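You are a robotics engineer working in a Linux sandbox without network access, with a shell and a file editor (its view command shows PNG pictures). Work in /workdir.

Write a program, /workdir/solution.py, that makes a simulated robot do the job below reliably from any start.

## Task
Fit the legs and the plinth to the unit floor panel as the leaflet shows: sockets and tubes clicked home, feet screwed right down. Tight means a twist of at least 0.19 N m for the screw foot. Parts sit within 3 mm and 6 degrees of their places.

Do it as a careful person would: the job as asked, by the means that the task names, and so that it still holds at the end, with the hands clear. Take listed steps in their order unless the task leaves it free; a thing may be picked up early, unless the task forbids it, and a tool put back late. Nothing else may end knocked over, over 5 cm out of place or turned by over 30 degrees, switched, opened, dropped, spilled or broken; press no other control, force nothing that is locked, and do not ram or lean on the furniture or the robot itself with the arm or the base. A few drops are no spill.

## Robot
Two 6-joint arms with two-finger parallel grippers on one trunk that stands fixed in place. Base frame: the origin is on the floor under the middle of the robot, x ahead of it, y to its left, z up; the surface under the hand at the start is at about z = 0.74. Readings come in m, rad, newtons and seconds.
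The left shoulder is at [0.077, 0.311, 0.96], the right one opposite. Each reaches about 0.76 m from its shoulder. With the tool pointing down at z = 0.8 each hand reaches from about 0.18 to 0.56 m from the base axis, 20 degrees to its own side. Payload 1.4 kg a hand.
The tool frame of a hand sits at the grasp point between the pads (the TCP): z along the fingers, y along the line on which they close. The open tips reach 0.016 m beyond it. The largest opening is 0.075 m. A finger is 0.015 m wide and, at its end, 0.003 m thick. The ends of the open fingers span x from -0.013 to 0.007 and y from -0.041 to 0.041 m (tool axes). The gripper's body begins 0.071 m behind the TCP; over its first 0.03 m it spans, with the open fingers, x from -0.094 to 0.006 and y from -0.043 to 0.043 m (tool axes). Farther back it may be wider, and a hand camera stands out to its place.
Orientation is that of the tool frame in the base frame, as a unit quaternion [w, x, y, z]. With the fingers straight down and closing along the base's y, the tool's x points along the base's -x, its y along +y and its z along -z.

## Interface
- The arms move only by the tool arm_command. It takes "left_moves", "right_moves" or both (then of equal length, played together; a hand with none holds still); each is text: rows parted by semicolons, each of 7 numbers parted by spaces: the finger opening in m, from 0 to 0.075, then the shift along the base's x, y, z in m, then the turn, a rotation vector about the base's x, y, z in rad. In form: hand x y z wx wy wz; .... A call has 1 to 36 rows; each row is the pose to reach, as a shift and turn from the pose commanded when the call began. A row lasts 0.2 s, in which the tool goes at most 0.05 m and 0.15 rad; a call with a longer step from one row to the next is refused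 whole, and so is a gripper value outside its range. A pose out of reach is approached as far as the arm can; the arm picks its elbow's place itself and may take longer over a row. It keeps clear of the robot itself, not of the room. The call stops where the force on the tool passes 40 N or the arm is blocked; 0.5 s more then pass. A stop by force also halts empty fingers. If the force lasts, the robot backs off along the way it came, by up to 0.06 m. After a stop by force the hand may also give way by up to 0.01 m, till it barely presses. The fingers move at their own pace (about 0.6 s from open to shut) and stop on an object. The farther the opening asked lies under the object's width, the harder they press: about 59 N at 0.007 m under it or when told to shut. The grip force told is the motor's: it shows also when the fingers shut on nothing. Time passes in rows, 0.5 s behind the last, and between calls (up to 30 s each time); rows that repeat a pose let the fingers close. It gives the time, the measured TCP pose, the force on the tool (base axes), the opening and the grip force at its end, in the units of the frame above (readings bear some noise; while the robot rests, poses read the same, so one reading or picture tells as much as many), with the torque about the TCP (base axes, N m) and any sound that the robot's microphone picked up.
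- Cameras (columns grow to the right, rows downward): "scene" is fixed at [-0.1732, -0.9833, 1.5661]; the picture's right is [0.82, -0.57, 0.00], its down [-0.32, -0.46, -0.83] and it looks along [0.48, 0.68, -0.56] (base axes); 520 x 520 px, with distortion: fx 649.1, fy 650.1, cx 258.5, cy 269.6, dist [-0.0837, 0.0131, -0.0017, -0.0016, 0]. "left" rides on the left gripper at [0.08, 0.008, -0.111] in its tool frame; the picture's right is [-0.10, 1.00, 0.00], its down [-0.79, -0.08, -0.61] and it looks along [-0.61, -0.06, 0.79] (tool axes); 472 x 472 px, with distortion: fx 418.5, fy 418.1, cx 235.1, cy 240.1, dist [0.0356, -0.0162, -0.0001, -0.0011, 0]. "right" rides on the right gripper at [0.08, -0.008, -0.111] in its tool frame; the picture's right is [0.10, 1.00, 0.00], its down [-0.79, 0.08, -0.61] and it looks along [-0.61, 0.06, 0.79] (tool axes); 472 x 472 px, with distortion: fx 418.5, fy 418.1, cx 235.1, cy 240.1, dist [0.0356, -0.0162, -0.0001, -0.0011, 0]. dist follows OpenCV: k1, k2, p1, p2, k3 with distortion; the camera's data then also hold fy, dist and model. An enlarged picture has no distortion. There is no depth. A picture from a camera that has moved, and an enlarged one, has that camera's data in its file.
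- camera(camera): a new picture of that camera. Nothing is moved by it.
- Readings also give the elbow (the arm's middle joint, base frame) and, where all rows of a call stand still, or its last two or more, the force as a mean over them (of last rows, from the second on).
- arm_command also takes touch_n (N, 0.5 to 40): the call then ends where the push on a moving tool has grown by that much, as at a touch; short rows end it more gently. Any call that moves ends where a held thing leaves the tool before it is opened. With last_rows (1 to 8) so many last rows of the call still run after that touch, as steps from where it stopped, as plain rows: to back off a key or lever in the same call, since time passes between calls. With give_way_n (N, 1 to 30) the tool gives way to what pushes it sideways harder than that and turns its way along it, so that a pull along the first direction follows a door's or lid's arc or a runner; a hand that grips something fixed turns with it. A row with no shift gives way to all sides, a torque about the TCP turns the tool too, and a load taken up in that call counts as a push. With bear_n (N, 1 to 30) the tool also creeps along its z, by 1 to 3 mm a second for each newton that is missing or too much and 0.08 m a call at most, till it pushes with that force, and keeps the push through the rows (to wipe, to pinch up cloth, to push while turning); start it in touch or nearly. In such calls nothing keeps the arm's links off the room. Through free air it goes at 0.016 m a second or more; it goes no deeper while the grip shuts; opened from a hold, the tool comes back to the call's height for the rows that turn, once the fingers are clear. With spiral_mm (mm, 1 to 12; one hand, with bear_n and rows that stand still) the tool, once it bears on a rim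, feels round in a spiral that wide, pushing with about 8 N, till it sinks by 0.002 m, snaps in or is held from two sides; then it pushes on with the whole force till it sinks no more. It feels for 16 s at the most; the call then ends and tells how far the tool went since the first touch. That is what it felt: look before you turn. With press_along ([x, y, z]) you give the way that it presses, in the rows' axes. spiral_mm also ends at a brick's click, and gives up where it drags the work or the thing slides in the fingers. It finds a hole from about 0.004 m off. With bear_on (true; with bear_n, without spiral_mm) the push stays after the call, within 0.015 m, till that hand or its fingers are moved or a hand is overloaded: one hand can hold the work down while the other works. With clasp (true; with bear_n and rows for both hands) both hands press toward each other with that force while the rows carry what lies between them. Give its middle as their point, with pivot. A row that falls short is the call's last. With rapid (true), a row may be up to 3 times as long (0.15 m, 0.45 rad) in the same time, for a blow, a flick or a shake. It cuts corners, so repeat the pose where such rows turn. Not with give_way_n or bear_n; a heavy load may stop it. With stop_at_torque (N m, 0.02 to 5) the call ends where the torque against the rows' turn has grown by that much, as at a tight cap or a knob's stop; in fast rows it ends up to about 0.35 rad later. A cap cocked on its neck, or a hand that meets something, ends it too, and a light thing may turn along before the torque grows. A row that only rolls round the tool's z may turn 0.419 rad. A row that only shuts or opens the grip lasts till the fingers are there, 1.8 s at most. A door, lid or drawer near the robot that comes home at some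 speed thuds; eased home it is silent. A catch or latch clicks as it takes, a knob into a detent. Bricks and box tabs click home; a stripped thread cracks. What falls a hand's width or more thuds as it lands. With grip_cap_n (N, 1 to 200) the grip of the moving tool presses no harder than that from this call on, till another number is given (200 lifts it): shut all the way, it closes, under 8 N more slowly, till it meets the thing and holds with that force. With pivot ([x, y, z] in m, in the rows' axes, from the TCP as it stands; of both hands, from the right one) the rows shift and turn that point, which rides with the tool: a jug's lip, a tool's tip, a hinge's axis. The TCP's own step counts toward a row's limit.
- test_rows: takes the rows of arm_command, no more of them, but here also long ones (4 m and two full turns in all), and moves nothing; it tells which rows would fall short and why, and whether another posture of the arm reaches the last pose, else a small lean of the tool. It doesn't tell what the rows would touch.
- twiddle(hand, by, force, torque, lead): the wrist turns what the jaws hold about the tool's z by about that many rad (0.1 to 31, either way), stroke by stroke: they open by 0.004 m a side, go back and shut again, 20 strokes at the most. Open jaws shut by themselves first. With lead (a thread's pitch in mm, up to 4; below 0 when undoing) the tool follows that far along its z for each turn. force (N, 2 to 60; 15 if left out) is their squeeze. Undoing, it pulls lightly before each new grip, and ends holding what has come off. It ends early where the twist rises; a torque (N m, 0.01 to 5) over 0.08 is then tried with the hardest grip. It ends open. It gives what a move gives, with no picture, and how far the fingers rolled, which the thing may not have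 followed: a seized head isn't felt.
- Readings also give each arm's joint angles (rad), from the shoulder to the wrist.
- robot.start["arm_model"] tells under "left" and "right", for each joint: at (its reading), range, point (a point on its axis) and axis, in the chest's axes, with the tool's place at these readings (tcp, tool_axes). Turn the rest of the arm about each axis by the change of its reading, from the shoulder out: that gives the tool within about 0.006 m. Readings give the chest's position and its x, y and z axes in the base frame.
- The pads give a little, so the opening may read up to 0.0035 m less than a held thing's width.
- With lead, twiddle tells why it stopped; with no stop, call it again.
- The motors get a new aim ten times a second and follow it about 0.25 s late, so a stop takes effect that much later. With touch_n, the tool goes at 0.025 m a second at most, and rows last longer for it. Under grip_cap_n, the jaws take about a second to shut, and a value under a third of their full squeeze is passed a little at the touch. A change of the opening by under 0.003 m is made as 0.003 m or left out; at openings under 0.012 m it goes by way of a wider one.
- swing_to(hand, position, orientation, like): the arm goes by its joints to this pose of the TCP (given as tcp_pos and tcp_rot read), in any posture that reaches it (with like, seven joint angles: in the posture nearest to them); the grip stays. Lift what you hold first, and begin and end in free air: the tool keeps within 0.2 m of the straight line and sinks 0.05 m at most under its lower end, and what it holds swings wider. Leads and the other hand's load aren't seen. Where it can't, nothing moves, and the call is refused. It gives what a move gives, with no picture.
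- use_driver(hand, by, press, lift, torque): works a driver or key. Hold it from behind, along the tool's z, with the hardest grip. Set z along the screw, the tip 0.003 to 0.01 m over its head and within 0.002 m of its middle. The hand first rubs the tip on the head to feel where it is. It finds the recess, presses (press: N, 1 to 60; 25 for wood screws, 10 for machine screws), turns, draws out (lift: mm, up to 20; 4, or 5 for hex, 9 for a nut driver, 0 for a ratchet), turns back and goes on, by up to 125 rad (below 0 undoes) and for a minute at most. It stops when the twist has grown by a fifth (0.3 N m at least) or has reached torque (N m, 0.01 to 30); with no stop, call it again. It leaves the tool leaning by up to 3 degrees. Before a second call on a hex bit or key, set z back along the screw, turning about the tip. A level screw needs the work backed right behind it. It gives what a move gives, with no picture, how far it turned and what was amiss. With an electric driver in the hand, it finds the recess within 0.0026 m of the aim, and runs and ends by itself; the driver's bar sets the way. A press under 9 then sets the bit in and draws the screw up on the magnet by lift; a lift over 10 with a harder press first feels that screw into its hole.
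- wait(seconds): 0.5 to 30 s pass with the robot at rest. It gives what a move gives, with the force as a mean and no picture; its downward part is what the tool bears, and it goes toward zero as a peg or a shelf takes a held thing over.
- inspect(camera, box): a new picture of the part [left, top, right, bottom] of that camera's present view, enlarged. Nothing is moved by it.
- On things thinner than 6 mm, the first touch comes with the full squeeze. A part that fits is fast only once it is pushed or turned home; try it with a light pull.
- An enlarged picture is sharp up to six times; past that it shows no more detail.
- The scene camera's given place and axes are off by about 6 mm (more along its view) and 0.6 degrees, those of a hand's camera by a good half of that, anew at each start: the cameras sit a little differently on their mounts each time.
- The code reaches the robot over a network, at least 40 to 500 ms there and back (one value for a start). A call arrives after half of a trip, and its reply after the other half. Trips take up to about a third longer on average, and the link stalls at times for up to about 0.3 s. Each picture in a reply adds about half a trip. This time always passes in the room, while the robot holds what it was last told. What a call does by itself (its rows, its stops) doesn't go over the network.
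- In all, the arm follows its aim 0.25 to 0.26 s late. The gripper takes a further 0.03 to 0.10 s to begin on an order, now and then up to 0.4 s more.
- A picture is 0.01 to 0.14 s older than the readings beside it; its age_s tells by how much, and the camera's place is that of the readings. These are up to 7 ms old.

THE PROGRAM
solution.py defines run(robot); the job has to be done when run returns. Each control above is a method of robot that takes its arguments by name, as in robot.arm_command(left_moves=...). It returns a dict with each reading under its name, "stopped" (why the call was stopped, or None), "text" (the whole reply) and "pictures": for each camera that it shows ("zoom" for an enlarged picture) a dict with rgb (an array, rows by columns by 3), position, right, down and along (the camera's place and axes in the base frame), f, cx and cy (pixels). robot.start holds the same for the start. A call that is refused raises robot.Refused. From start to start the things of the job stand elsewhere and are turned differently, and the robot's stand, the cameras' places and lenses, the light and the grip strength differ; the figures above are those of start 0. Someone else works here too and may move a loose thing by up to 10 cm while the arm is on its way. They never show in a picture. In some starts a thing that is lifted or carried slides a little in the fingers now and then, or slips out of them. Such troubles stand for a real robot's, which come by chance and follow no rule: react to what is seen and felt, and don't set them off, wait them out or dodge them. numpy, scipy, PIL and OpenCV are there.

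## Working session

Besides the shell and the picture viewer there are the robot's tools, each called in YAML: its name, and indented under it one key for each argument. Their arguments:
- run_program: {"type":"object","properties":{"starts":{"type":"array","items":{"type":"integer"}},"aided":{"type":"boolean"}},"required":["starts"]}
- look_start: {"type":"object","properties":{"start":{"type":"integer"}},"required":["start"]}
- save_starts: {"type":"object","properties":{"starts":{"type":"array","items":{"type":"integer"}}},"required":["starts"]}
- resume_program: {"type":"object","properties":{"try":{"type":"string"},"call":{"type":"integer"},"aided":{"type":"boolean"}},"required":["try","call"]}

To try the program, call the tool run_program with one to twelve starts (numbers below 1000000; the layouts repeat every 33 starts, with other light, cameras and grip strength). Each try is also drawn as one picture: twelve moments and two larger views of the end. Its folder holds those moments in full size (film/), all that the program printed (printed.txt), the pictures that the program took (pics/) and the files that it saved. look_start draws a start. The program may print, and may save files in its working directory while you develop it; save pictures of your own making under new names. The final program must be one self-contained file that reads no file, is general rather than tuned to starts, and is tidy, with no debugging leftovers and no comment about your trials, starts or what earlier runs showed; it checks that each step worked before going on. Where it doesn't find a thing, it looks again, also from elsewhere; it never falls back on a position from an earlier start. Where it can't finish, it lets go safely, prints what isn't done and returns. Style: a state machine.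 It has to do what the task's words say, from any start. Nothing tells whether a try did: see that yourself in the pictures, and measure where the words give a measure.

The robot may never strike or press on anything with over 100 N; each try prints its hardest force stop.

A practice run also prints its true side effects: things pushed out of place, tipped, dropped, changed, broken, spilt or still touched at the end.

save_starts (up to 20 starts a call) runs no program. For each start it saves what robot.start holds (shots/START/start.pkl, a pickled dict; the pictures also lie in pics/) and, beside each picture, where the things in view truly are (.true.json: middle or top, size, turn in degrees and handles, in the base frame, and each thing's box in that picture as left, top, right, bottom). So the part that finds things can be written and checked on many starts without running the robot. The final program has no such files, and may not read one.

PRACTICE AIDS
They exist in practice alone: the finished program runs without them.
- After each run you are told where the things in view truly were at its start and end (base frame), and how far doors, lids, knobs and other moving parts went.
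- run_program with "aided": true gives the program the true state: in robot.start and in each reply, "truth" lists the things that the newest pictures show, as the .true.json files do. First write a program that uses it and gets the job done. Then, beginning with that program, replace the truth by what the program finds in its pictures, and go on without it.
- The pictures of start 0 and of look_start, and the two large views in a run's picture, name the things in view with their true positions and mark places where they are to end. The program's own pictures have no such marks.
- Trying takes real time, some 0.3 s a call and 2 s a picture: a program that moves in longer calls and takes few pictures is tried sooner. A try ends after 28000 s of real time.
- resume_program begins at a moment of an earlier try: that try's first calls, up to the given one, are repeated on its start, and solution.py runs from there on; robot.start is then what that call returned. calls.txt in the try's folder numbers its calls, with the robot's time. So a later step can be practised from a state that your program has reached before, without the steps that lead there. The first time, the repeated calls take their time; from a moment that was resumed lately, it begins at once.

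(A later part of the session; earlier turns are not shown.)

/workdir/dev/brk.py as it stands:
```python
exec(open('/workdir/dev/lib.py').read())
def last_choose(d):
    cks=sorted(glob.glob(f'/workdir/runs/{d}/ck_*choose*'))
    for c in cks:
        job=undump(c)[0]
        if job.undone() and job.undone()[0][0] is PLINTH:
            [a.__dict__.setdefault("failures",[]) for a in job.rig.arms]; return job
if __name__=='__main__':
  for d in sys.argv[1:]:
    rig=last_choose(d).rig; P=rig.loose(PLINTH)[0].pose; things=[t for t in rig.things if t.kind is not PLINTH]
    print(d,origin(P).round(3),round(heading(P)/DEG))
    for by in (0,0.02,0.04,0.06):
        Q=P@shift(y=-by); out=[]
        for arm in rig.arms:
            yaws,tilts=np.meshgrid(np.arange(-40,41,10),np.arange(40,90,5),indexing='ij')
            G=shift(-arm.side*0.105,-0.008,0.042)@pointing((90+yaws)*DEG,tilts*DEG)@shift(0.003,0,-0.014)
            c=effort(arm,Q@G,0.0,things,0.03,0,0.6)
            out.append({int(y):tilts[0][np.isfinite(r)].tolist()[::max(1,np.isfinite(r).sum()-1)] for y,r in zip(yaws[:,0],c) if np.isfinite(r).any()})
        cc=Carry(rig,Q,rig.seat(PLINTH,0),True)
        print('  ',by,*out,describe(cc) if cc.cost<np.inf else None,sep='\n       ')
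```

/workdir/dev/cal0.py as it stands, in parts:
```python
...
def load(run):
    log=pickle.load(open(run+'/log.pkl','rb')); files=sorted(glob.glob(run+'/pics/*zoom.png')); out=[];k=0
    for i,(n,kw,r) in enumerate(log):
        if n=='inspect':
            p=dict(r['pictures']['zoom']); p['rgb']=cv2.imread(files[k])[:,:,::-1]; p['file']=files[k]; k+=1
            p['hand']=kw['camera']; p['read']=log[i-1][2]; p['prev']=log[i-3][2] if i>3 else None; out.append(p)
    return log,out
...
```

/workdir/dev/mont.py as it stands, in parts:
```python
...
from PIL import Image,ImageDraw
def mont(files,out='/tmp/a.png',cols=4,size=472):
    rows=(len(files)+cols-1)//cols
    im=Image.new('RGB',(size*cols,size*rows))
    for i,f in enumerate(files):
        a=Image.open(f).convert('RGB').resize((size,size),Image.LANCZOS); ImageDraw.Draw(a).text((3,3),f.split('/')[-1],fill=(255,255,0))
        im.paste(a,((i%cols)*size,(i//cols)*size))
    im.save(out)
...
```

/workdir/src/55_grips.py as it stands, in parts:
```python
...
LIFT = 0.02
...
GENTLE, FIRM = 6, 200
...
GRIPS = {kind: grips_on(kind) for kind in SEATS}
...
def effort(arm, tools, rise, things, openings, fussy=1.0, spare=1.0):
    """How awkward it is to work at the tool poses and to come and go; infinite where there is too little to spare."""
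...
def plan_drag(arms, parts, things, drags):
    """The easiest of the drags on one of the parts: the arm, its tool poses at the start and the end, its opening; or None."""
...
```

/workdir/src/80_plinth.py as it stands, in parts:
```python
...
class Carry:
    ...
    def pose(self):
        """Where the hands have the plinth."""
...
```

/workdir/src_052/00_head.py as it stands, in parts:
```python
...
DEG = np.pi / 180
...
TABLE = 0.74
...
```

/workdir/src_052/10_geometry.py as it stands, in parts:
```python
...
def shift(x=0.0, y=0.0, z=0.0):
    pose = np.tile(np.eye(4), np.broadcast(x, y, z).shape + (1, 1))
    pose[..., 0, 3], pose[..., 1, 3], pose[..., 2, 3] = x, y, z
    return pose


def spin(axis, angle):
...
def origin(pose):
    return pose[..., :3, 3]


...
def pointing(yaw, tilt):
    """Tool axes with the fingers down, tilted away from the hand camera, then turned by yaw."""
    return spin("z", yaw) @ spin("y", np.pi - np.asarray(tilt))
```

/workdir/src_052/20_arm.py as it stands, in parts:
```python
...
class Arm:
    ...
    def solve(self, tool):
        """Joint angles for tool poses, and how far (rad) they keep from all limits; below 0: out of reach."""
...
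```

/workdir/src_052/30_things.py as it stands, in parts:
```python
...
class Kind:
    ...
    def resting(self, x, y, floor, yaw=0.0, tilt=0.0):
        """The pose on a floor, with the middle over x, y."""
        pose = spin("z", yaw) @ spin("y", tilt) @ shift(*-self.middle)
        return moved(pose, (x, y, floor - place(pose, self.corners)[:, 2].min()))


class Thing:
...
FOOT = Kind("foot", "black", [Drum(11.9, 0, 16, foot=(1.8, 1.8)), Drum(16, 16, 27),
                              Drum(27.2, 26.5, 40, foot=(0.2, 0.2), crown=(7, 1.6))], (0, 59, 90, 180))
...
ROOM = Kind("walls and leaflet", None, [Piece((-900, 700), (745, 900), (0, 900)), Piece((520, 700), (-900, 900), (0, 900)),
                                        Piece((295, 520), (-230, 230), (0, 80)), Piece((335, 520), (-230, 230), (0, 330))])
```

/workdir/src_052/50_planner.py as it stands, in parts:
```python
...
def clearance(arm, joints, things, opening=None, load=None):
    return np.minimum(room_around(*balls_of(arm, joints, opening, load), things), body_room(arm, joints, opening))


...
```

```bash
cd /workdir; cat src/70_handling.py; ls runs/057_start201 runs/057_start201/pics | head -20; ls runs/057_start201/pics | wc -l
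```

```text
# ---------------------------------------------------------------- taking and leaving a part

def relocate(rig, view, part):
    """Takes the part's pose from a close view."""
    others = in_front(rig.obstacles(part), view, part.middle)
    fit = best_fit([view], part.kind, part.pose, freedom(part, 0.004), others)
    if part.kind is CLIP:
        turned = [Fit([view], CLIP, fit.pose @ spin("z", turn * DEG), freedom(part, 0.004), (10, 6, 3, 2), others)
                  for turn in range(20, 360, 20)]
        fit = max([fit] + turned, key=lambda other: other.matched + 6 * (other is fit))
    say("  relocate", part.kind.name, (between(part.pose, fit.pose) * 1e3).round(0), fit.matched, round(fit.share, 2))  # dev
    keep("relocate", view, [Thing(part.kind, fit.pose)])  # dev
    if fit.share < (0.45 if part.kind.tone == "black" else 0.3):
        raise Setback(f"the {part.kind.name} is not where it was", part.middle)
    part.pose = fit.pose


def sight_load(rig, arm):
    """Takes a picture, and from it how the load sits in the fingers."""
    view, load = rig.look(arm), arm.load
    others = [thing for thing in rig.things if thing.kind.tone == load.kind.tone]
    fit = best_fit([view], load.kind, view.tool @ load.pose, [0.002] * 3 + [0.02] * 3, others, origin(view.tool))
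    say("  in hand", (between(view.tool @ load.pose, fit.pose) * 1e3).round(1), fit.matched, round(fit.share, 2))  # dev
    keep("hand", view, [Thing(load.kind, fit.pose)])  # dev
    if fit.share > 0.3:
        load.pose = inverse(view.tool) @ fit.pose
    return view


def reach_for(rig, arm, tool):
    """Lowers the open hand to the pose, where it may brush something."""
    above = way_out(tool, LIFT)[0]
    for _ in range(3):
        rig.slide(arm, above)
        rig.settle(arm, above, 0.003 + arm.vagueness)
        arm.push = np.zeros(6)
        rig.slide(arm, tool, step=0.007)
        rig.settle(arm, tool, 0.002 + 0.7 * arm.vagueness)
        say("  reach", (between(tool, arm.tool) * 1e3).round(1))  # dev
        if norm(origin(tool) - origin(arm.tool)) < 0.0045 + 0.5 * arm.vagueness:
            return
        rig.slide(arm, way_out(arm.tool, LIFT)[0], hold=0)
        arm.push = None
    arm.failures.append(tool)
    raise Setback(f"something is in the {arm.name} hand's way", origin(tool))


def take(rig, move):
    """Picks the part up. Returns False, with the part left alone, if a close look calls for another plan."""
    arm, part = move.arm, move.part
    arm.opening = move.opening
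    rig.travel(arm, arm.solve(way_out(part.pose @ move.grip, LIFT)[1])[0])
    view, planned = rig.look(arm), part.pose
    relocate(rig, view, part)
    change, tool = between(planned, part.pose), part.pose @ move.grip
    if (part.kind is TUBE and tell_ends(part, [view], rig.obstacles(part)) or norm(change[:3]) > 0.008
            or norm(change[3:]) > 12 * DEG or arm.solve(tool)[1] < 0.005):
        return False
    reach_for(rig, arm, tool)
    rig.set_jaws({arm: 0.0}, move.squeeze)
    say("  shut", round(arm.width, 4), (between(tool, arm.tool) * 1e3).round(1), arm.force)  # dev
    if not move.width - 0.006 < arm.width < move.width + 0.004:
        let_go(rig, arm, move.opening, LIFT)
        arm.failures.append(tool)
        raise Setback(f"the {part.kind.name} was missed", part.middle)
    aside = inverse(arm.tool) @ tool
    aside[1, 3] = 0.0
    rig.things.remove(part)
    arm.load, arm.held_width, part.pose = part, arm.width, aside @ inverse(move.grip)
    risen = moved(arm.tool, (LIFT + 0.005) * UP)
    rig.slide(arm, risen, hold=0)
    arm.push = None
    rig.slide(arm, way_out(risen, 0)[1])
    sight_load(rig, arm)
    return True


def drag(rig, arm, start, end, opening):
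    """Draws a thing along between or under the fingers."""
    arm.opening = opening
    above, out = way_out(start, LIFT)
    rig.travel(arm, arm.solve(out)[0])
    rig.slide(arm, above)
    rig.settle(arm, above, 0.003 + arm.vagueness)
    arm.push = np.zeros(6)
    rig.slide(arm, start, end, step=0.003)
    let_go(rig, arm, opening, LIFT)


def let_go(rig, arm, opening, rise):
    """Opens the fingers and draws the hand clear."""
    arm.load = None
    rig.set_jaws({arm: opening})
    risen, out = way_out(arm.tool, rise)
    rig.slide(arm, risen, hold=0)
    arm.push = None
    rig.slide(arm, out)


def best_tool(rig, arm, poses, rise, fussy):
    """The easiest tool pose that puts the load at one of the poses, turned about its axis if it is round; or None."""
    turns = YAWS[:1] if arm.load.kind is CLIP else spin("z", np.arange(0, 360, 5) * DEG)
    tools = (np.reshape(poses, (-1, 1, 4, 4)) @ turns @ inverse(arm.load.pose)).reshape(-1, 4, 4)
    costs = effort(arm, tools, rise, rig.things, opening_for(arm.held_width), fussy, 0.2)
    return tools[np.argmin(costs)] if np.isfinite(costs).any() else None


def set_down(rig, arm, rest=None):
    """Leaves the load at a pose in which it rests; or else wherever and however that is easiest.

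    If the fingers stand out below it, it is let go from a little higher.
    """
    part = arm.load
    anywhere = rests_at(part.kind, free_spots(rig.arms, rig.panel.pose, rig.things), (0,) + LEANING_RESTS[part.kind])
    for gap, rests in itertools.product((0, 0.004, 0.01), (rest, anywhere)):
        tool = None if rests is None else best_tool(rig, arm, shift(z=gap) @ np.reshape(rests, (-1, 4, 4)), LIFT, 1.0)
        if tool is not None:
            break
    else:
        raise Setback(f"no place for the {part.kind.name}")
    rest = moved(tool @ part.pose, -gap * UP)
    rig.travel(arm, arm.solve(way_out(tool, LIFT)[1])[0])
    sight_load(rig, arm)
    tool = moved(rest, gap * UP) @ inverse(part.pose)
    rig.slide(arm, moved(tool, LIFT * UP), moved(tool, 0.01 * UP))
    arm.push = np.zeros(6)
    rig.slide(arm, moved(tool, -0.004 * UP), step=0.004)
    say("  down", (between(tool, arm.tool) * 1e3).round(1), arm.force)  # dev
    part.pose = moved(rest, (origin(arm.tool @ part.pose) - origin(rest)) * (1, 1, 0))
    if part.kind is FOOT and lean_of(rest) < 20 * DEG:
        part.pose = FOOT.resting(*origin(part.pose)[:2], place(rest, FOOT.corners)[:, 2].min())
    rig.things.append(part)
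    let_go(rig, arm, opening_for(arm.held_width), LIFT)


def put_down_here(rig, arm):
    """Lowers the load onto whatever is below it, and lets go."""
    for _ in range(12):
        gap = clearance(arm, arm.joints, rig.obstacles(*rig.loose(PLINTH)), load=arm.load)
        if gap < 0.002 or rig.slide(arm, moved(arm.tool, -gap * UP), step=0.006)["stopped"]:
            break
    let_go(rig, arm, opening_for(arm.held_width), LIFT)
runs/057_start201:
calls.txt
film
film.png
pics
printed.txt
solution.py

runs/057_start201/pics:
000_left.json
000_left.png
000_right.json
000_right.png
000_scene.json
000_scene.png
004_zoom.json
004_zoom.png
006_zoom.json
006_zoom.png
009_zoom.json
602
```

```bash
cd /workdir/runs/057_start201; head -c 600 calls.txt; echo; grep -n -i "left the tool\|thud\|stopped" calls.txt | cut -c1-200 | head; cat printed.txt | head -5; sed -n '440,450p' calls.txt | cut -c1-200; cat pics/004_zoom.json | head -c 600
```

```text
1 3.0 s arm_command
2 5.2 s arm_command
3 5.3 s inspect
4 7.8 s arm_command
5 7.9 s inspect
6 10.4 s arm_command
7 10.5 s inspect
8 13.2 s arm_command
9 13.3 s inspect
10 16.0 s arm_command
11 16.1 s inspect
12 18.6 s arm_command
13 18.7 s inspect
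14 22.1 s arm_command
15 24.4 s arm_command
16 24.5 s inspect
17 27.0 s arm_command
18 27.1 s inspect
19 29.6 s arm_command
20 29.7 s inspect
21 32.2 s arm_command
22 32.3 s inspect
23 35.0 s arm_command
24 35.0 s inspect
25 37.7 s arm_command
26 37.8 s inspect
27 41.8 s arm_command
28 41.9 s inspect
29 44.2 s arm_command
30 44.3 s inspect
31 47.4 s 
take: the tube is not where it was
set_down: a part slipped out of the left hand
choose: no tube is in sight
choose: no tube is in sight
choose: no tube is in sight
440 857.6 s arm_command
441 862.5 s arm_command
442 865.6 s arm_command
443 865.7 s inspect
444 868.6 s arm_command
445 868.7 s inspect
446 871.8 s arm_command
447 871.9 s inspect
448 875.2 s arm_command
449 875.3 s inspect
450 878.6 s arm_command
{"position": [0.2493, -0.2749, 1.0814], "right": [-0.2614, 0.9649, 0.0251], "down": [0.8904, 0.231, 0.3921], "along": [0.3726, 0.1248, -0.9196], "f": 422.1, "cx": 234.5, "cy": 239.9, "age_s": 0.091}
```

View /workdir/runs/057_start201/film.png

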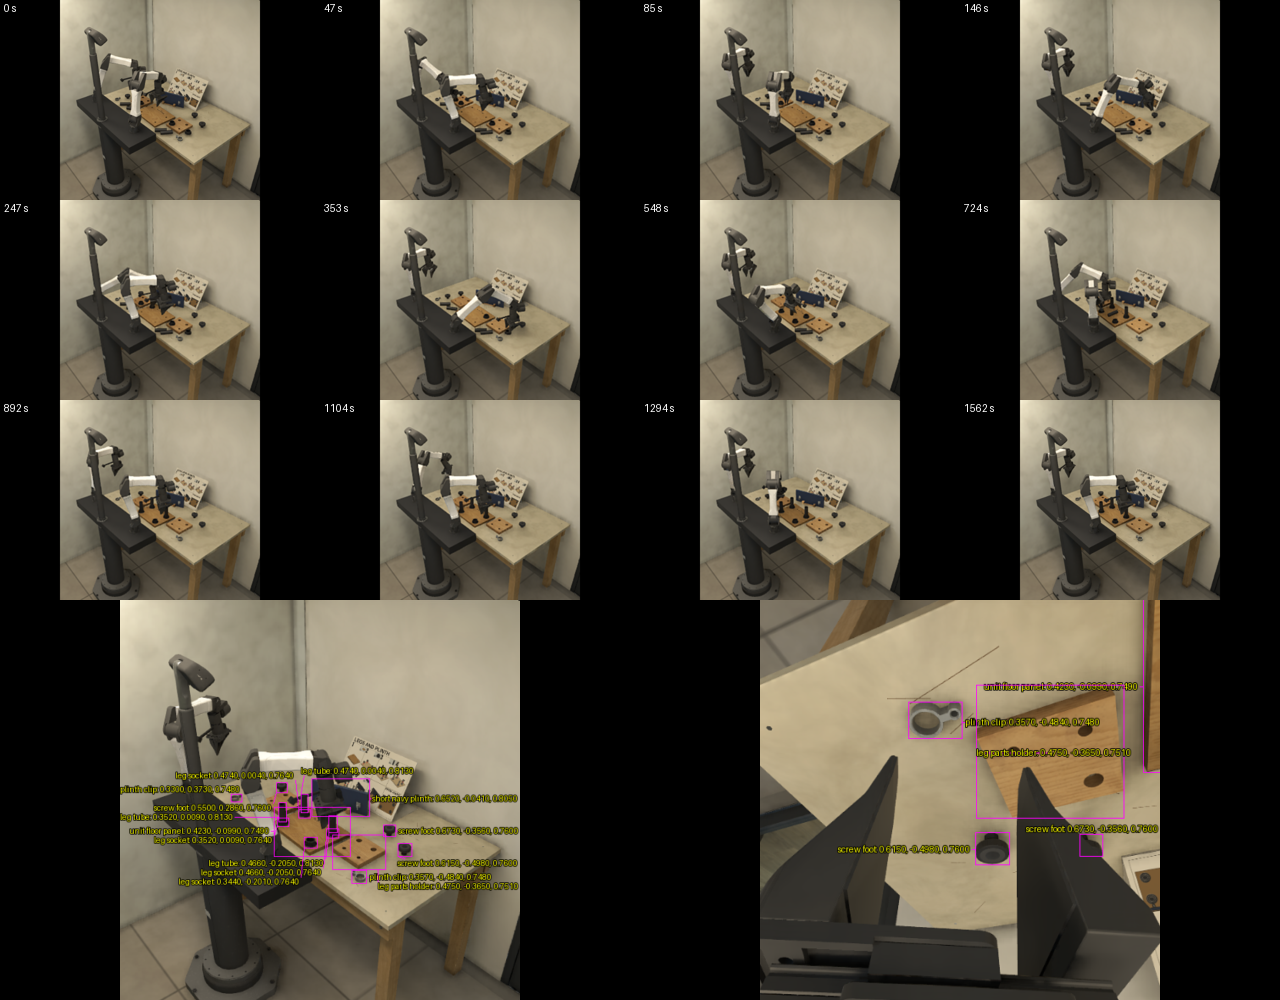

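```bash
cd /workdir; cat > dev/pics.py <<'E'
# pics.py run_start from to [cols] [size]
import sys,glob,json,cv2,numpy as np
d,a,b=sys.argv[1],int(sys.argv[2]),int(sys.argv[3]); cols=int(sys.argv[4]) if len(sys.argv)>4 else 6; S=int(sys.argv[5]) if len(sys.argv)>5 else 220
fs=sorted(glob.glob(f'/workdir/runs/{d}/pics/*_zoom.png'),key=lambda f:int(f.split('/')[-1].split('_')[0]))
calls=[l.split() for l in open(f'/workdir/runs/{d}/calls.txt') if 'inspect' in l]
ims=[]
for f,c in zip(fs,calls):
    if a<=int(c[0])<=b:
        im=cv2.resize(cv2.imread(f),(S,S),interpolation=cv2.INTER_AREA); p=json.load(open(f[:-3]+'json'))['position']
        cv2.putText(im,f'{c[0]} {p[0]:.2f},{p[1]:.2f},{p[2]:.2f}',(2,12),0,0.42,(0,0,255),1); ims.append(im)
print(len(fs),len(calls),len(ims))
ims+=[np.zeros_like(ims[0])]*(-len(ims)%cols)
cv2.imwrite('/tmp/a.png',np.vstack([np.hstack(ims[i:i+cols]) for i in range(0,len(ims),cols)]))
E
python3 dev/pics.py 057_start201 225 345 8 170
```

```text
298 298 33
```

View /tmp/a.png

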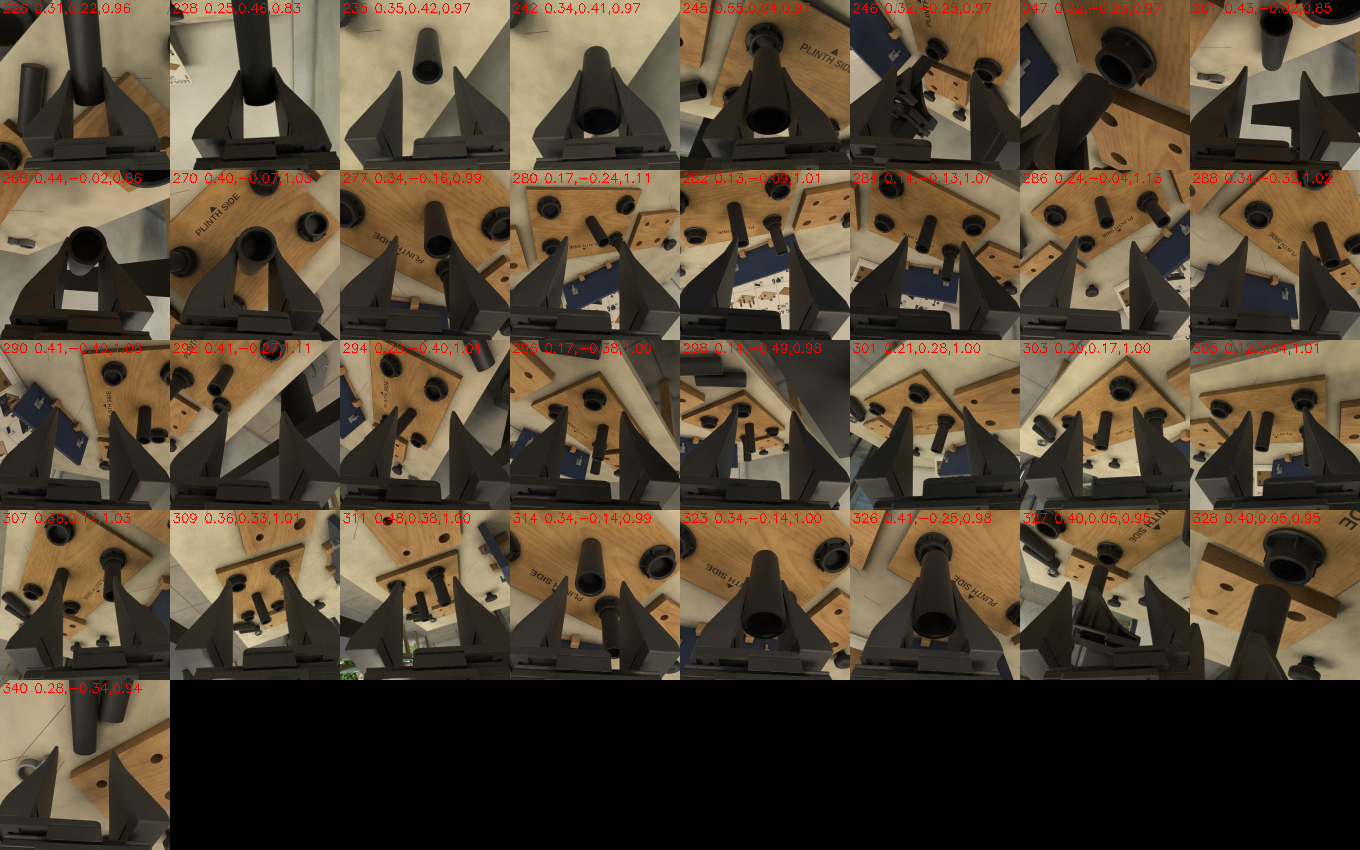

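```bash
cd /workdir; python3 dev/pics.py 057_start201 345 440 7 170; sed -n '395,425p' runs/057_start201/calls.txt | tr '\n' ';'
```

```text
298 298 19
395 750.6 s arm_command;396 755.1 s arm_command;397 755.2 s inspect;398 757.1 s arm_command;399 758.7 s arm_command;400 759.9 s arm_command;401 760.9 s arm_command;402 762.1 s arm_command;403 763.9 s arm_command;404 764.0 s inspect;405 770.6 s arm_command;406 770.8 s inspect;407 772.9 s arm_command;408 774.7 s arm_command;409 775.7 s arm_command;410 776.7 s arm_command;411 778.5 s arm_command;412 783.7 s arm_command;413 788.8 s arm_command;414 788.9 s inspect;415 804.8 s arm_command;416 812.2 s arm_command;417 812.3 s inspect;418 814.2 s arm_command;419 815.4 s arm_command;420 817.2 s arm_command;421 818.7 s arm_command;422 819.9 s arm_command;423 822.0 s arm_command;424 822.1 s inspect;425 829.3 s arm_command;
```

View /tmp/a.png

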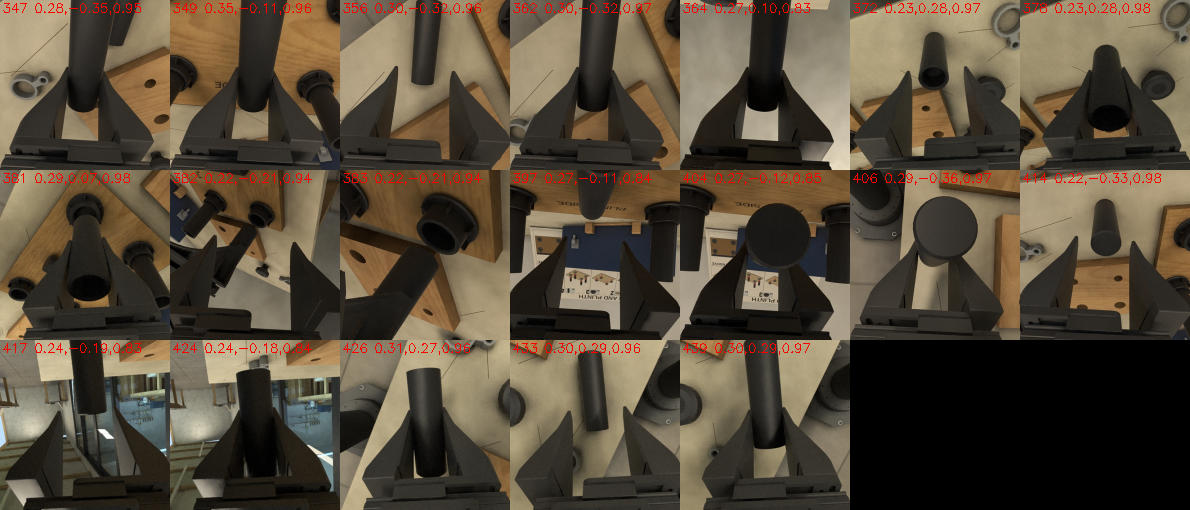

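```bash
cd /workdir; cat src/50_planner.py; grep -n "def tell_ends" -A32 src/45_finding.py
```

```text
# ---------------------------------------------------------------- keeping clear

def hand_balls():
    """Balls that cover the shut fingers, the gripper and its camera: centres, radii, and the side each opens to."""
    back, across = grid([0, 0.08, 0.17, 0.28, 0.42, 0.58, 0.76, 0.93], [0, 0.5, 1])
    radius = 0.0018 + 0.007 * back
    finger = np.c_[0.006 - radius - across * (0.018 + 0.054 * back - 2 * radius), radius, 0.0142 - 0.085 * back, radius]
    flare = [(x, 0.008, z, 0.008) for x, z in ((-0.047, -0.038), (-0.058, -0.045), (-0.071, -0.051), (-0.084, -0.062))]
    finger = np.vstack([finger, finger[back > 0.4] + np.outer(back[back > 0.4], (0, 0.01, 0, 0)), flare])
    x, y = grid([-0.08, -0.056, -0.032, -0.008], [-0.031, 0, 0.031])
    rest = np.vstack([np.c_[x, y, np.full(12, -0.086), np.full(12, 0.022)], (-0.044, 0, -0.125, 0.04),
                      (-0.044, 0, -0.165, 0.04), (0.092, 0.008, -0.126, 0.022), (0.092, -0.008, -0.126, 0.022),
                      (0.055, 0, -0.132, 0.012), (0.02, 0, -0.138, 0.012)])
    balls = np.vstack([finger, finger * (1, -1, 1, 1), rest])
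    return balls[:, :3], balls[:, 3], np.repeat([1, -1, 0], [len(finger), len(finger), len(rest)])


BALLS, RADII, JAW_SIDES = hand_balls()


def arm_balls(links):
    """Centres of balls along the wrist and forearm."""
    elbow, joint, wrist = (origin(links[k]) for k in (2, 3, 4))
    motor = wrist + 0.06 * axis_of(links[3], "z")
    return np.stack([motor, joint, (2 * joint + elbow) / 3, (joint + 2 * elbow) / 3, elbow], -2)


def room_around(points, radii, things, floor=TABLE):
    """The least distance of each set of balls from the floor and the things; 0.05 at most."""
    least = np.minimum((points[..., 2] - radii).min(-1) - floor, 0.05)
    for thing in things:
        near = norm(points - thing.middle) - radii < thing.kind.radius + least[..., None]
        if near.any():
            local = place(inverse(thing.pose), points[near])
            gaps = np.full(near.shape, np.inf)
            gaps[near] = np.min([piece.distance(local) for piece in thing.kind.pieces], 0)
            least = np.minimum(least, (gaps - radii).min(-1))
    return least


def balls_of(arm, joints, opening=None, load=None):
    """Centres and radii of balls that cover the arm and its load (a thing in the tool's frame)."""
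    links = arm.links(joints)
    opening = np.asarray(arm.span if opening is None else opening)
    points = [place(links[-1], BALLS + opening[..., None, None] * np.outer(JAW_SIDES, (0, 0.5, 0))), arm_balls(links)]
    if load:
        points.append(place(links[-1] @ load.pose, load.kind.skin))
    points = np.concatenate(points, -2)
    return points, np.pad(np.append(RADII, [0.05] * 5), (0, points.shape[-2] - len(RADII) - 5))


def body_room(arm, joints, opening):
    """How far the arm's readings keep from the zone around the robot's body into which it won't be sent."""
    points, radii = balls_of(arm, joints - arm.bias(joints), opening)
    return room_around(points, radii + 0.021, [Thing(PLATFORM, shift())], 0)


def clearance(arm, joints, things, opening=None, load=None):
    return np.minimum(room_around(*balls_of(arm, joints, opening, load), things), body_room(arm, joints, opening))


def arm_as_thing(arm, joints=None):
    """The arm and its load, with room to spare."""
    links = arm.links(arm.joints if joints is None else joints)
    hand = [(-0.02, 0, -0.04), (-0.04, 0, -0.13), (0.07, 0, -0.12)] + ([arm.load.middle] if arm.load else [])
    centres = np.vstack([place(links[-1], np.array(hand)), arm_balls(links)]) * 1000
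    radii = [65] * 3 + [45] * (len(hand) - 3) + [65] * 5
    return Thing(Kind("arm", None, [Drum(r, z - r, z + r, x, y) for (x, y, z), r in zip(centres, radii)]), shift())


def hand_as_thing(arm):
    """The hand as another camera sees it."""
    gap = 500 * arm.span
    fingers = [Piece((-11 - 55 * back, 7), (side * gap, side * (gap + 4 + 24 * back)), (16 - 87 * back, 34 - 87 * back))
               for back in (0.2, 0.4, 0.6, 0.8, 1.0) for side in (1, -1)]
    body = [Piece((-94, 8), (-48, 48), (-104, -69)), Drum(42, -220, -100, x=-44), Piece((0, 114), (-28, 28), (-148, -104))]
    return Thing(Kind("hand", None, fingers + body), arm.tool)


def joint_line(arm, corners, step=0.04):
    """Joint angles along straight pieces between the corners, without the first."""
    path = []
    for start, end in zip(corners[:-1], corners[1:]):
        tools = arm.forward(np.linspace(start, end, 6))
        steps = between(tools[:-1], tools[1:])
        count = int(5 * max(norm(steps[:, :3]).max(), 0.33 * norm(steps[:, 3:]).max()) / step) + 1
        path.append(np.linspace(start, end, count + 1)[1:])
    return np.vstack(path)


def route(arm, goal, things, detours=0, margin=0.018):
    """A path of joint angles to the goal that keeps clear of the things, or None. So many detours are drawn by lot."""
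    start = arm.joints
    ends = clearance(arm, np.array([start, goal]), things, load=arm.load)
    places = origin(arm.forward(np.array([start, goal])))

    def is_clear(corners):
        path = joint_line(arm, corners, 0.012)
        away = norm(origin(arm.forward(path))[:, None] - places)
        needed = np.minimum(margin, (ends - 0.002 + 0.15 * away).min(1))
        return np.all(clearance(arm, path, things, load=arm.load) > needed)

    def raised(joints, by):
        """The hand that much higher, drawn in and tilted as far as it takes."""
        tool, outward = arm.forward(joints), spin("z", joints[0])
        for inward, tilt in sorted(itertools.product((0, 0.03, 0.07, 0.14), np.arange(0, 0.9, 0.15)),
                                   key=lambda pair: pair[0] + pair[1] / 4):
            twist = np.r_[by * UP - inward * axis_of(outward, "x"), -tilt * axis_of(outward, "y")]
            found, room = arm.solve(twisted(tool, twist, origin(tool)))
            if room > 0.05:
                return found
        return joints

    if is_clear([start, goal]):
        return joint_line(arm, [start, goal])
    rises = (0, 0.04, 0.08, 0.13, 0.19, 0.26)
    tops = [[raised(end, by) if by else end for by in rises] for end in (start, goal)]
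    for i, j in sorted(itertools.product(range(len(rises)), repeat=2), key=sum)[1:]:
        if is_clear([start, tops[0][i], tops[1][j], goal]):
            return joint_line(arm, [start, tops[0][i], tops[1][j], goal])
    for _ in range(detours):
        i, j = CHANCE.integers(0, 4, 2)
        via = np.clip((tops[0][4] + tops[1][4]) / 2 + CHANCE.normal(0, 0.35, 6), 0.7 * LOWEST, 0.9 * HIGHEST)
        if is_clear([start, tops[0][i], via, tops[1][j], goal]):
            return joint_line(arm, [start, tops[0][i], via, tops[1][j], goal])
    return None


def viewpoints(arm, points, distances, things, count=1500, pixel=(0.0, -0.15), margin=0.03):
    """Free postures, drawn by lot, whose hand camera looks at one of the points."""
    aims = np.atleast_2d(points)[CHANCE.integers(0, len(np.atleast_2d(points)), count)]
    bearing = np.arctan2(aims[:, 1] - arm.base[1], aims[:, 0] - arm.base[0])
    tools = (pointing(bearing + CHANCE.uniform(-0.9, 0.9, count), CHANCE.uniform(-0.5, 0.7, count))
             @ spin("z", CHANCE.uniform(-1.3, 1.3, count)))
    cameras = tools @ arm.mount
    sights = cameras[:, :3, :3] @ np.append(pixel, 1)
    tools = moved(tools, aims - sights * CHANCE.uniform(*distances, (count, 1)) - origin(cameras))
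    joints, room = arm.solve(tools)
    apart = np.minimum(*(norm((origin(poses) - arm.base)[:, :2]) for poses in (tools, tools @ arm.mount)))
    joints = joints[(room > 0.08) & (apart > 0.13) & (np.abs(joints[:, 0]) < 1.45)]
    return joints[clearance(arm, joints, things, load=arm.load) > margin]
178:def tell_ends(tube, views, things):
179-    """Votes on which end of the tube is the open one, dark inside. Returns whether its pose had to be reversed."""
180-    inside = 0.004 * np.column_stack(grid(range(-2, 3), range(-2, 3), [0]))
181-    for view, (sign, length) in itertools.product(views, ((1, 0.1), (-1, 0.0))):
182-        end = origin(tube.pose @ shift(z=length))
183-        ray = origin(view.pose) - end
184-        facing = sign * ray @ axis_of(tube.pose, "z") / norm(ray)
185-        if facing > 0.3 and view.would_show(view.pose, end[None], things)[0]:
186-            fit = Fit([view], TUBE, tube.pose, [0.004, 0.004, 0.002, 0.02, 0.02, 0.02], (14, 8, 4, 2))
187-            light = view.tones(view.sample(view.project(place(fit.pose @ shift(z=length), inside))[None]))[0]
188-            darkness = np.clip((0.13 - np.percentile(light, 30)) / 0.04, -0.5, 1)
189-            tube.vote += sign * darkness * facing / norm(ray) * (fit.share > 0.5)
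190-    say("  ends", tube.middle.round(2), round(tube.vote, 1))  # dev
191-    reversed_ = tube.vote < 0
192-    if reversed_:
193-        tube.pose, tube.vote = tube.pose @ shift(z=0.1) @ spin("x", np.pi), -tube.vote
194-    return reversed_
```

```bash
cd /workdir; grep -l "slipped out" runs/0{3,4}*/trace.txt runs/05[0-2]*/trace.txt | while read f; do n=$(grep -m1 "slipped out" $f); echo "$(dirname $f | cut -c6-) $(grep -B40 -m1 'slipped out' $f | grep -E 'MOVE|CARRY' | tail -1 | cut -d' ' -f3-4) | ${n:0:40} x$(grep -c 'slipped out' $f) | $(grep END $f | cut -c1-50)"; done; ls -d runs/0{3,4}* runs/05[0-2]* | wc -l
```

```text
031_start29 MOVE tube | [332 581s] SETBACK take a part slipped o x1 | 
031_start31 MOVE foot | [1045 2350s] SETBACK take a part slipped x1 | 
032_start29 MOVE tube | [536 963s] SETBACK take a part slipped o x1 | 
035_start4 MOVE foot | [790 1599s] SETBACK take a part slipped  x1 | [1071 2259s] END ['foot 4'] 8 setbacks
039_start37  | [275 538s] SETBACK finish a part slipped x1 | [275 538s] END ['socket 1'] 8 setbacks
039_start58  | [969 1933s] SETBACK hang_plinth a part s x1 | [1196 2380s] END ['plinth 1'] 7 setbacks
046_start81 CARRY right | [850 1690s] SETBACK take_plinth a part s x1 | [983 1924s] END [] 1 setbacks
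046_start85 MOVE foot | [754 1454s] SETBACK set_down a part slip x1 | [1174 2481s] END ['foot 4'] 9 setbacks
046_start93 CARRY left | [1255 2660s] SETBACK take_plinth a part  x1 | [1429 3023s] END ['plinth 1'] 8 setbacks
046_start98 MOVE socket | [151 277s] SETBACK insert a part slipped x1 | [1106 2248s] END [] 3 setbacks
049_start42 MOVE tube | [417 759s] SETBACK take a part slipped o x2 | [1246 2361s] END [] 6 setbacks
049_start43 MOVE foot | [690 1511s] SETBACK set_down a part slip x1 | [1112 2392s] END [] 1 setbacks
051_start51 MOVE socket | [173 304s] SETBACK take a part slipped o x1 | [1314 2555s] END [] 4 setbacks
051_start53 MOVE socket | [171 345s] SETBACK take a part slipped o x1 | [1024 2191s] END [] 1 setbacks
051_start55 MOVE tube | [354 766s] SETBACK take a part slipped o x1 | [1109 2431s] END [] 1 setbacks
051_start64 MOVE foot | [1295 2660s] SETBACK take a part slipped x1 | [2264 4630s] END ['foot 3'] 17 setbacks
052_start114 CARRY right | [891 1830s] SETBACK take_plinth a part s x2 | [1073 2159s] END [] 3 setbacks
052_start118 MOVE socket | [124 203s] SETBACK take a part slipped o x1 | [1581 3390s] END ['foot 4'] 3 setbacks
052_start126 MOVE socket | [126 222s] SETBACK take a part slipped o x1 | [1057 2076s] END [] 1 setbacks
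052_start130 MOVE foot | [786 1655s] SETBACK set_down a part slip x3 | [1402 3073s] END ['plinth 1'] 11 setbacks
99
```

```bash
cd /workdir; sed -n 1,59p src/20_arm.py | head -30; cat > /tmp/t3.py <<'E'
exec(open('/workdir/dev/brk.py').read().split("if __name__")[0])
def say(*a): pass
job=last_choose('049_start35'); rig=job.rig; arm=rig.arms[1]; print(arm.base, origin(rig.panel.pose), TABLE)
grips,widths,sq=GRIPS[FOOT]
for x in np.arange(0.72,0.83,0.01):
    part=Thing(FOOT,FOOT.resting(x,0.326,TABLE)); out=[]
    for things in ([],[t for t in rig.things if t.kind is ROOM]):
        c=effort(arm,part.pose@grips,LIFT,things+[part],widths+0.008,1.0,0.3)
        out+=[np.isfinite(c[:,sq==FIRM]).sum(),np.isfinite(c[:,sq!=FIRM]).sum(), plan_drag([arm],[part],things,pawings) is not None]
    print(round(x,3),*out)
# max tip reach
for roll in (0,90,180):
  for t in (50,60,70,80,88):
    xs=np.arange(0.7,0.9,0.002)
    T=shift(xs,0.31,TABLE+0.035)@pointing(0,t*DEG)@spin('z',roll*DEG)@shift(z=-0.016)
    j,r=arm.solve(T); ok=r>0.01
    print(roll,t,xs[ok].max().round(3), clearance(arm,j[ok][-1],[],0.0).round(3))
E
python3 /tmp/t3.py; grep -h -A12 leaflet shots/*/pics/*scene.true.json 2>/dev/null | head -20
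```

```text
# ---------------------------------------------------------------- the arms

UPPER_ARM = 0.264
FOREARM = np.array([0.245, 0.06])
WRIST = 0.074
HAND = shift(0.1663, 0, -0.044) @ spin("y", np.pi / 2)
LOWEST = np.array([-2.0, -1.0, -1.5, -1.536, -1.536, -2.059])
HIGHEST = np.array([2.0, 2.0, 1.45, 1.536, 1.536, 2.059])
STIFFNESS = np.array([80.0, 80.0, 80.0, 10.0, 10.0, 10.0])
OPEN = 0.075


class Arm:
    """Kinematics of one arm, and the gap between its readings, its commands and where it truly is.

    The links lie off the readings by an offset, by sag under their weight and by play in the gears.
    aim is the command that stands. The readings trail it by a droop and by up to a dead band; lag says how much of
    that (-1 to 1) is taken up, and more is a push on something. push is the force and torque that the tool is to
    put on what it touches. failures are the tool poses at which a grip came to nothing.
    """

    GEAR_PLAY = np.array([0.14, 0.09, 0.03, 0.0, 0.07, 0.02]) * DEG
    FRICTION = np.array([0.38, 0.3, 0.55, 0.68, 0.72, 0.74]) * DEG
    LOAD_FRICTION = np.array([0, 0.125, 0.08, 0.45, 0.8, 0]) * DEG
    DROOP_GAIN = np.array([0.05, 0.35, 0.45, 0.5, 0.15, 0.1])

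    def __init__(self, name, start):
        self.name = name
        self.side = 1 if name == "left" else -1
        self.base = np.array([0.06, 0.3 * self.side, 0.96])
[0.06 0.3  0.96] [0.4841 0.0352 0.758 ] 0.74
0.72 24 34 True 24 34 True
0.73 19 34 True 19 34 True
0.74 12 32 True 12 32 True
0.75 10 31 True 10 31 True
0.76 5 30 True 5 30 True
0.77 3 29 True 3 29 True
0.78 0 27 True 0 27 True
0.79 0 26 True 0 26 True
0.8 0 25 True 0 25 True
0.81 0 22 True 0 22 True
0.82 0 19 False 0 19 False
0 50 0.762 0.031
0 60 0.794 0.004
0 70 0.816 -0.025
0 80 0.83 -0.053
0 88 0.832 -0.074
90 50 0.788 0.033
90 60 0.812 0.033
90 70 0.824 0.019
90 80 0.826 0.0
90 88 0.818 -0.014Traceback (most recent call last):
  File "/tmp/t3.py", line 17, in <module>
    print(roll,t,xs[ok].max().round(3), clearance(arm,j[ok][-1],[],0.0).round(3))
                 ~~~~~~~~~~^^
    return umr_maximum(a, axis, None, out, keepdims, initial, where)
ValueError: zero-size array to reduction operation maximum which has no identity
```

```bash
cd /workdir; python3 dev/pics.py 057_start200 1060 1104 6 230; sed -n 1,177p src/45_finding.py
```

```text
334 334 21
# ---------------------------------------------------------------- finding the loose things

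SEARCHES = {"navy": (0.007, (0.06,), [PLINTH]), "black": (0.0025, (0.018, 0.07), [SOCKET, TUBE, FOOT]),
            "grey": (0.002, (0.011,), [CLIP])}
CLIP_HOLE = Kind("hole", None, [Drum(15, 14, 16)])


def find_boards(views, area, panel):
    """The wooden holders beside the panel, as boxes."""
    table = Map(0.004, TABLE + 0.02, *area)
    beside = PANEL.pieces[0].distance(place(inverse(panel), table.points)) > 0.008
    wood = cv2.morphologyEx((beside & (table.wood(views) > 0.2)).astype(np.uint8), cv2.MORPH_OPEN, np.ones((3, 3)))
    boards = []
    for contour in cv2.findContours(wood, cv2.RETR_EXTERNAL, cv2.CHAIN_APPROX_SIMPLE)[0]:
        (column, row), (wide, long), angle = cv2.minAreaRect(contour)
        x, y = 500 * table.cell * (np.array([long, wide]) + 1)
        pose = shift(table.xs[0] + row * table.cell, table.ys[0] + column * table.cell, TABLE + 0.022) @ spin("z", -angle * DEG)
        if x * y > 400 and max(x, y) < 120 and pose[0, 3] < panel[0, 3] + 0.28:
            if min(x, y) > 55:
                boards.append(Thing(HOLDER, Fit(views, HOLDER, pose, [0.005, 0.005, 0, 0, 0, 0.03], (10, 6, 4, 3)).pose))
            else:
                boards.append(Thing(Kind("stand", "wood", [Piece((-x, x), (-y, y), (-22, 11))]), pose))
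    return boards


def past_edge(board, point):
    """How far outside the board's top the point lies, seen from above."""
    return np.max(np.abs(place(inverse(board.pose), point[None])[0, :2]) - board.kind.pieces[0].half[:2])


def in_front(things, view, point):
    """The things that may hide the point in the view or be taken for what stands there."""
    eye = origin(view.pose)
    before = point + (eye - point) * 0.03 / max(eye[2] - TABLE, 0.03)
    return [thing for thing in things if thing.kind.tone in ("black", "grey") or thing.kind is PLATFORM
            or thing.kind is PLINTH and norm(thing.middle - eye) < norm(point - eye) + 0.05
            or thing.kind.tone == "wood" and 0.015 < past_edge(thing, point) and past_edge(thing, before) < 0.015]


def spots_of(tone, views, area, things):
    """Points at which most views show that tone, the clearest first."""
    cell, heights, _ = SEARCHES[tone]
    spots = []
    for height in heights:
        table, total, count = Map(1.6 * cell, TABLE + height, *area), 0.0, 1.0
        for view in views:
            rgb, seen = table.lay(view, in_front(things, view, origin(view.pose)))
            weight = seen * np.minimum(0.45 / norm(table.points - origin(view.pose)), 1.3) ** 3
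            total, count = total + weight * view.evidence(rgb, tone), count + weight
        votes = (total / count).astype(np.float32)
        votes = cv2.GaussianBlur(np.maximum(votes, 0), (0, 0), 3.5 if tone == "grey" else 2)
        peaks = (votes == cv2.dilate(votes, np.ones((11, 11)))) & (votes > (0.3 if tone == "black" else 0.08))
        spots += list(zip(votes[peaks], table.points[peaks]))
    return [point for _, point in sorted(spots, key=lambda spot: -spot[0])]


def best_views(views, points, things, count=5):
    """The nearest views that show most of the points, from different sides."""
    solid, middle = [thing for thing in things if thing.kind is PLINTH], points.mean(0)
    shares = [view.would_show(view.pose, points, solid).mean() for view in views]
    chosen, rays = [], []
    for share, view in sorted(zip(shares, views), key=lambda pair: norm(middle - origin(pair[1].pose)) - 0.5 * pair[0]):
        ray = (middle - origin(view.pose)) / norm(middle - origin(view.pose))
        if len(chosen) < count and share > 0.4 and all(ray @ other < np.cos(8 * DEG) for other in rays):
            chosen, rays = chosen + [view], rays + [ray]
    return chosen


def floors_at(point, things):
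    """The heights of what a thing near the point may lie on: the table, or the top of a board."""
    floors, inside = [], False
    for board in (thing for thing in things if thing.kind.tone == "wood"):
        beyond = past_edge(board, point)
        floors, inside = floors + [board.pose[2, 3]] * int(beyond < 0.01), inside or beyond < -0.02
    return floors + [TABLE] * (not inside)


def guesses(kind, point, floors):
    """The ways in which a thing of that kind may lie at the point, each as a list of its turns."""
    for floor, tilt in itertools.product(floors, kind.rests):
        turns = {PLINTH: range(-150, 30, 5), CLIP: range(0, 360, 15)}.get(kind, [0])
        if tilt % 180:
            turns = range(0, 180, 12) if kind is TUBE else range(0, 360, 20)
        yield [Thing(kind, kind.resting(*point[:2], floor, turn * DEG, tilt * DEG)) for turn in turns]
        if floor > TABLE and not tilt and kind in (SOCKET, FOOT):
            yield [Thing(kind, kind.resting(*point[:2], floor - 2 * kind.pieces[0].half[2]))]


def freedom(thing, far=0.01):
    """How far a thing that lies still may be off its pose, for a Fit."""
    turns = thing.kind.tone != "black" or 0.2 < lean_of(thing.pose) < np.pi - 0.2
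    return [far, far, far / 5 * (thing.kind is not TUBE), 0.015, 0.015, 0.12 * turns]


def agreement(thing, views, things, unseen=0.0):
    """The share of a thing's outline that lies on edges in the views, each of which may be a little off.

    unseen: the share that is presumed where the views show next to nothing of it.
    """
    fits = [Fit([view], thing.kind, thing.pose, [0.004, 0.004, 0.002] + [0.01] * 3, (14, 8, 4, 3),
                in_front(things, view, thing.middle)) for view in views]
    shown = sum(fit.shown for fit in fits)
    return (sum(fit.matched for fit in fits) + unseen * max(80 - shown, 0)) / max(shown, 80)


def identify(tone, point, views, things):
    """The thing of that tone at the point, and how well it agrees with the views."""
    cell, _, kinds = SEARCHES[tone]
    views = best_views(views, point + cell * np.array(list(itertools.product((-6, 6), (-14, 0, 14), (0,)))), things)
    patch, layers = Map(cell, point[2], point, (48 * cell,) * 2), []
    for view in views:
        rgb, seen = patch.lay(view, in_front(things, view, point))
        layers.append(np.pad(seen * view.evidence(rgb, tone), 14).astype(np.float32))
    leeway = np.ones((2 * round(0.005 / cell) + 1,) * 2)

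    def matched(guess):
        scores = 0.0
        for view, layer in zip(views, layers):
            stencil = patch.shadow(view, [guess]).astype(np.float32)
            if guess.kind is CLIP:
                stencil *= 1 - patch.shadow(view, [Thing(CLIP_HOLE, guess.pose)])
            slant = (view.pose[2, 3] - point[2]) / norm(origin(view.pose) - point)
            own = slant * cv2.matchTemplate(layer, stencil, cv2.TM_CCORR)
            scores = scores + 0.2 * own + 0.8 * cv2.dilate(own, leeway)
        by = (np.array(np.unravel_index(np.argmax(scores), scores.shape)) - 14) * cell
        return scores.max(), Thing(guess.kind, moved(guess.pose, (*by, 0)))

    ranked = []
    for kind in kinds * (len(views) > 1):
        for turns in guesses(kind, point, floors_at(point, things)):
            ranked += sorted(map(matched, turns), key=lambda entry: -entry[0])[:1 + (len(kinds) == 1)]
    ranked.sort(key=lambda entry: -entry[0])
    best = (0.0, None)
    for score, thing in ranked[:5]:
        if score > max(0.85 * ranked[0][0], 30):
            near = [other for other in things if other.kind.tone == "black" and norm(other.middle - point) < 0.2]
            reaches = (40, 30, 20, 14, 10, 6) if thing.kind is PLINTH else (10, 6)
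            thing.pose = Fit(views, thing.kind, thing.pose, freedom(thing, 4 * cell), reaches, near).pose
            best = max(best, (agreement(thing, views, things) * score / ranked[0][0], thing), key=lambda b: b[0])
    return best


def overlaps(thing, things):
    points = place(thing.pose, np.array([piece.centre for piece in thing.kind.looks[0].pieces]))
    return any(piece.distance(place(inverse(other.pose), points)).min() < 0.006
               for other in things if other.kind.tone in ("black", "grey", "navy") for piece in other.kind.pieces)


def find_things(views, area, known, wanted, former, doubtful):
    """The things in an area (middle and half size) beside the known ones; wanted: at most so many of each kind.

    Of the former things, those that still show in their places are kept; one at the doubtful point must show clearly.
    """
    found = []

    def lacking(kind):
        return wanted[kind] > sum(thing.kind is kind for thing in found)

    def admit(quality, thing, least):
        if quality > least and lacking(thing.kind) and not overlaps(thing, known + found):
            found.append(thing)

    qualities = [agreement(thing, best_views(views, place(thing.pose, thing.kind.skin), known), known, 0.4)
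                 * (0.6 if doubtful is not None and norm(thing.middle - doubtful) < 0.04 else 1) for thing in former]
    say("  former", [(thing.kind.name, round(q, 2)) for q, thing in zip(qualities, former)])  # dev
    for quality, thing in zip(qualities, former):
        admit(quality, thing, 0.55)
    for tone, (_, _, kinds) in SEARCHES.items():
        for least in (0.75, 0.6, 0.3 if tone == "navy" else 0.42):
            for point in spots_of(tone, views, area, known + found)[:24] if any(map(lacking, kinds)) else ():
                if any(map(lacking, kinds)) and not overlaps(Thing(CLIP_HOLE, shift(*point - 0.015 * UP)), known + found):
                    admit(*identify(tone, point, views, known + found), least)
    for quality, thing in zip(qualities, former):
        admit(quality, thing, 0.22)
    return found
```

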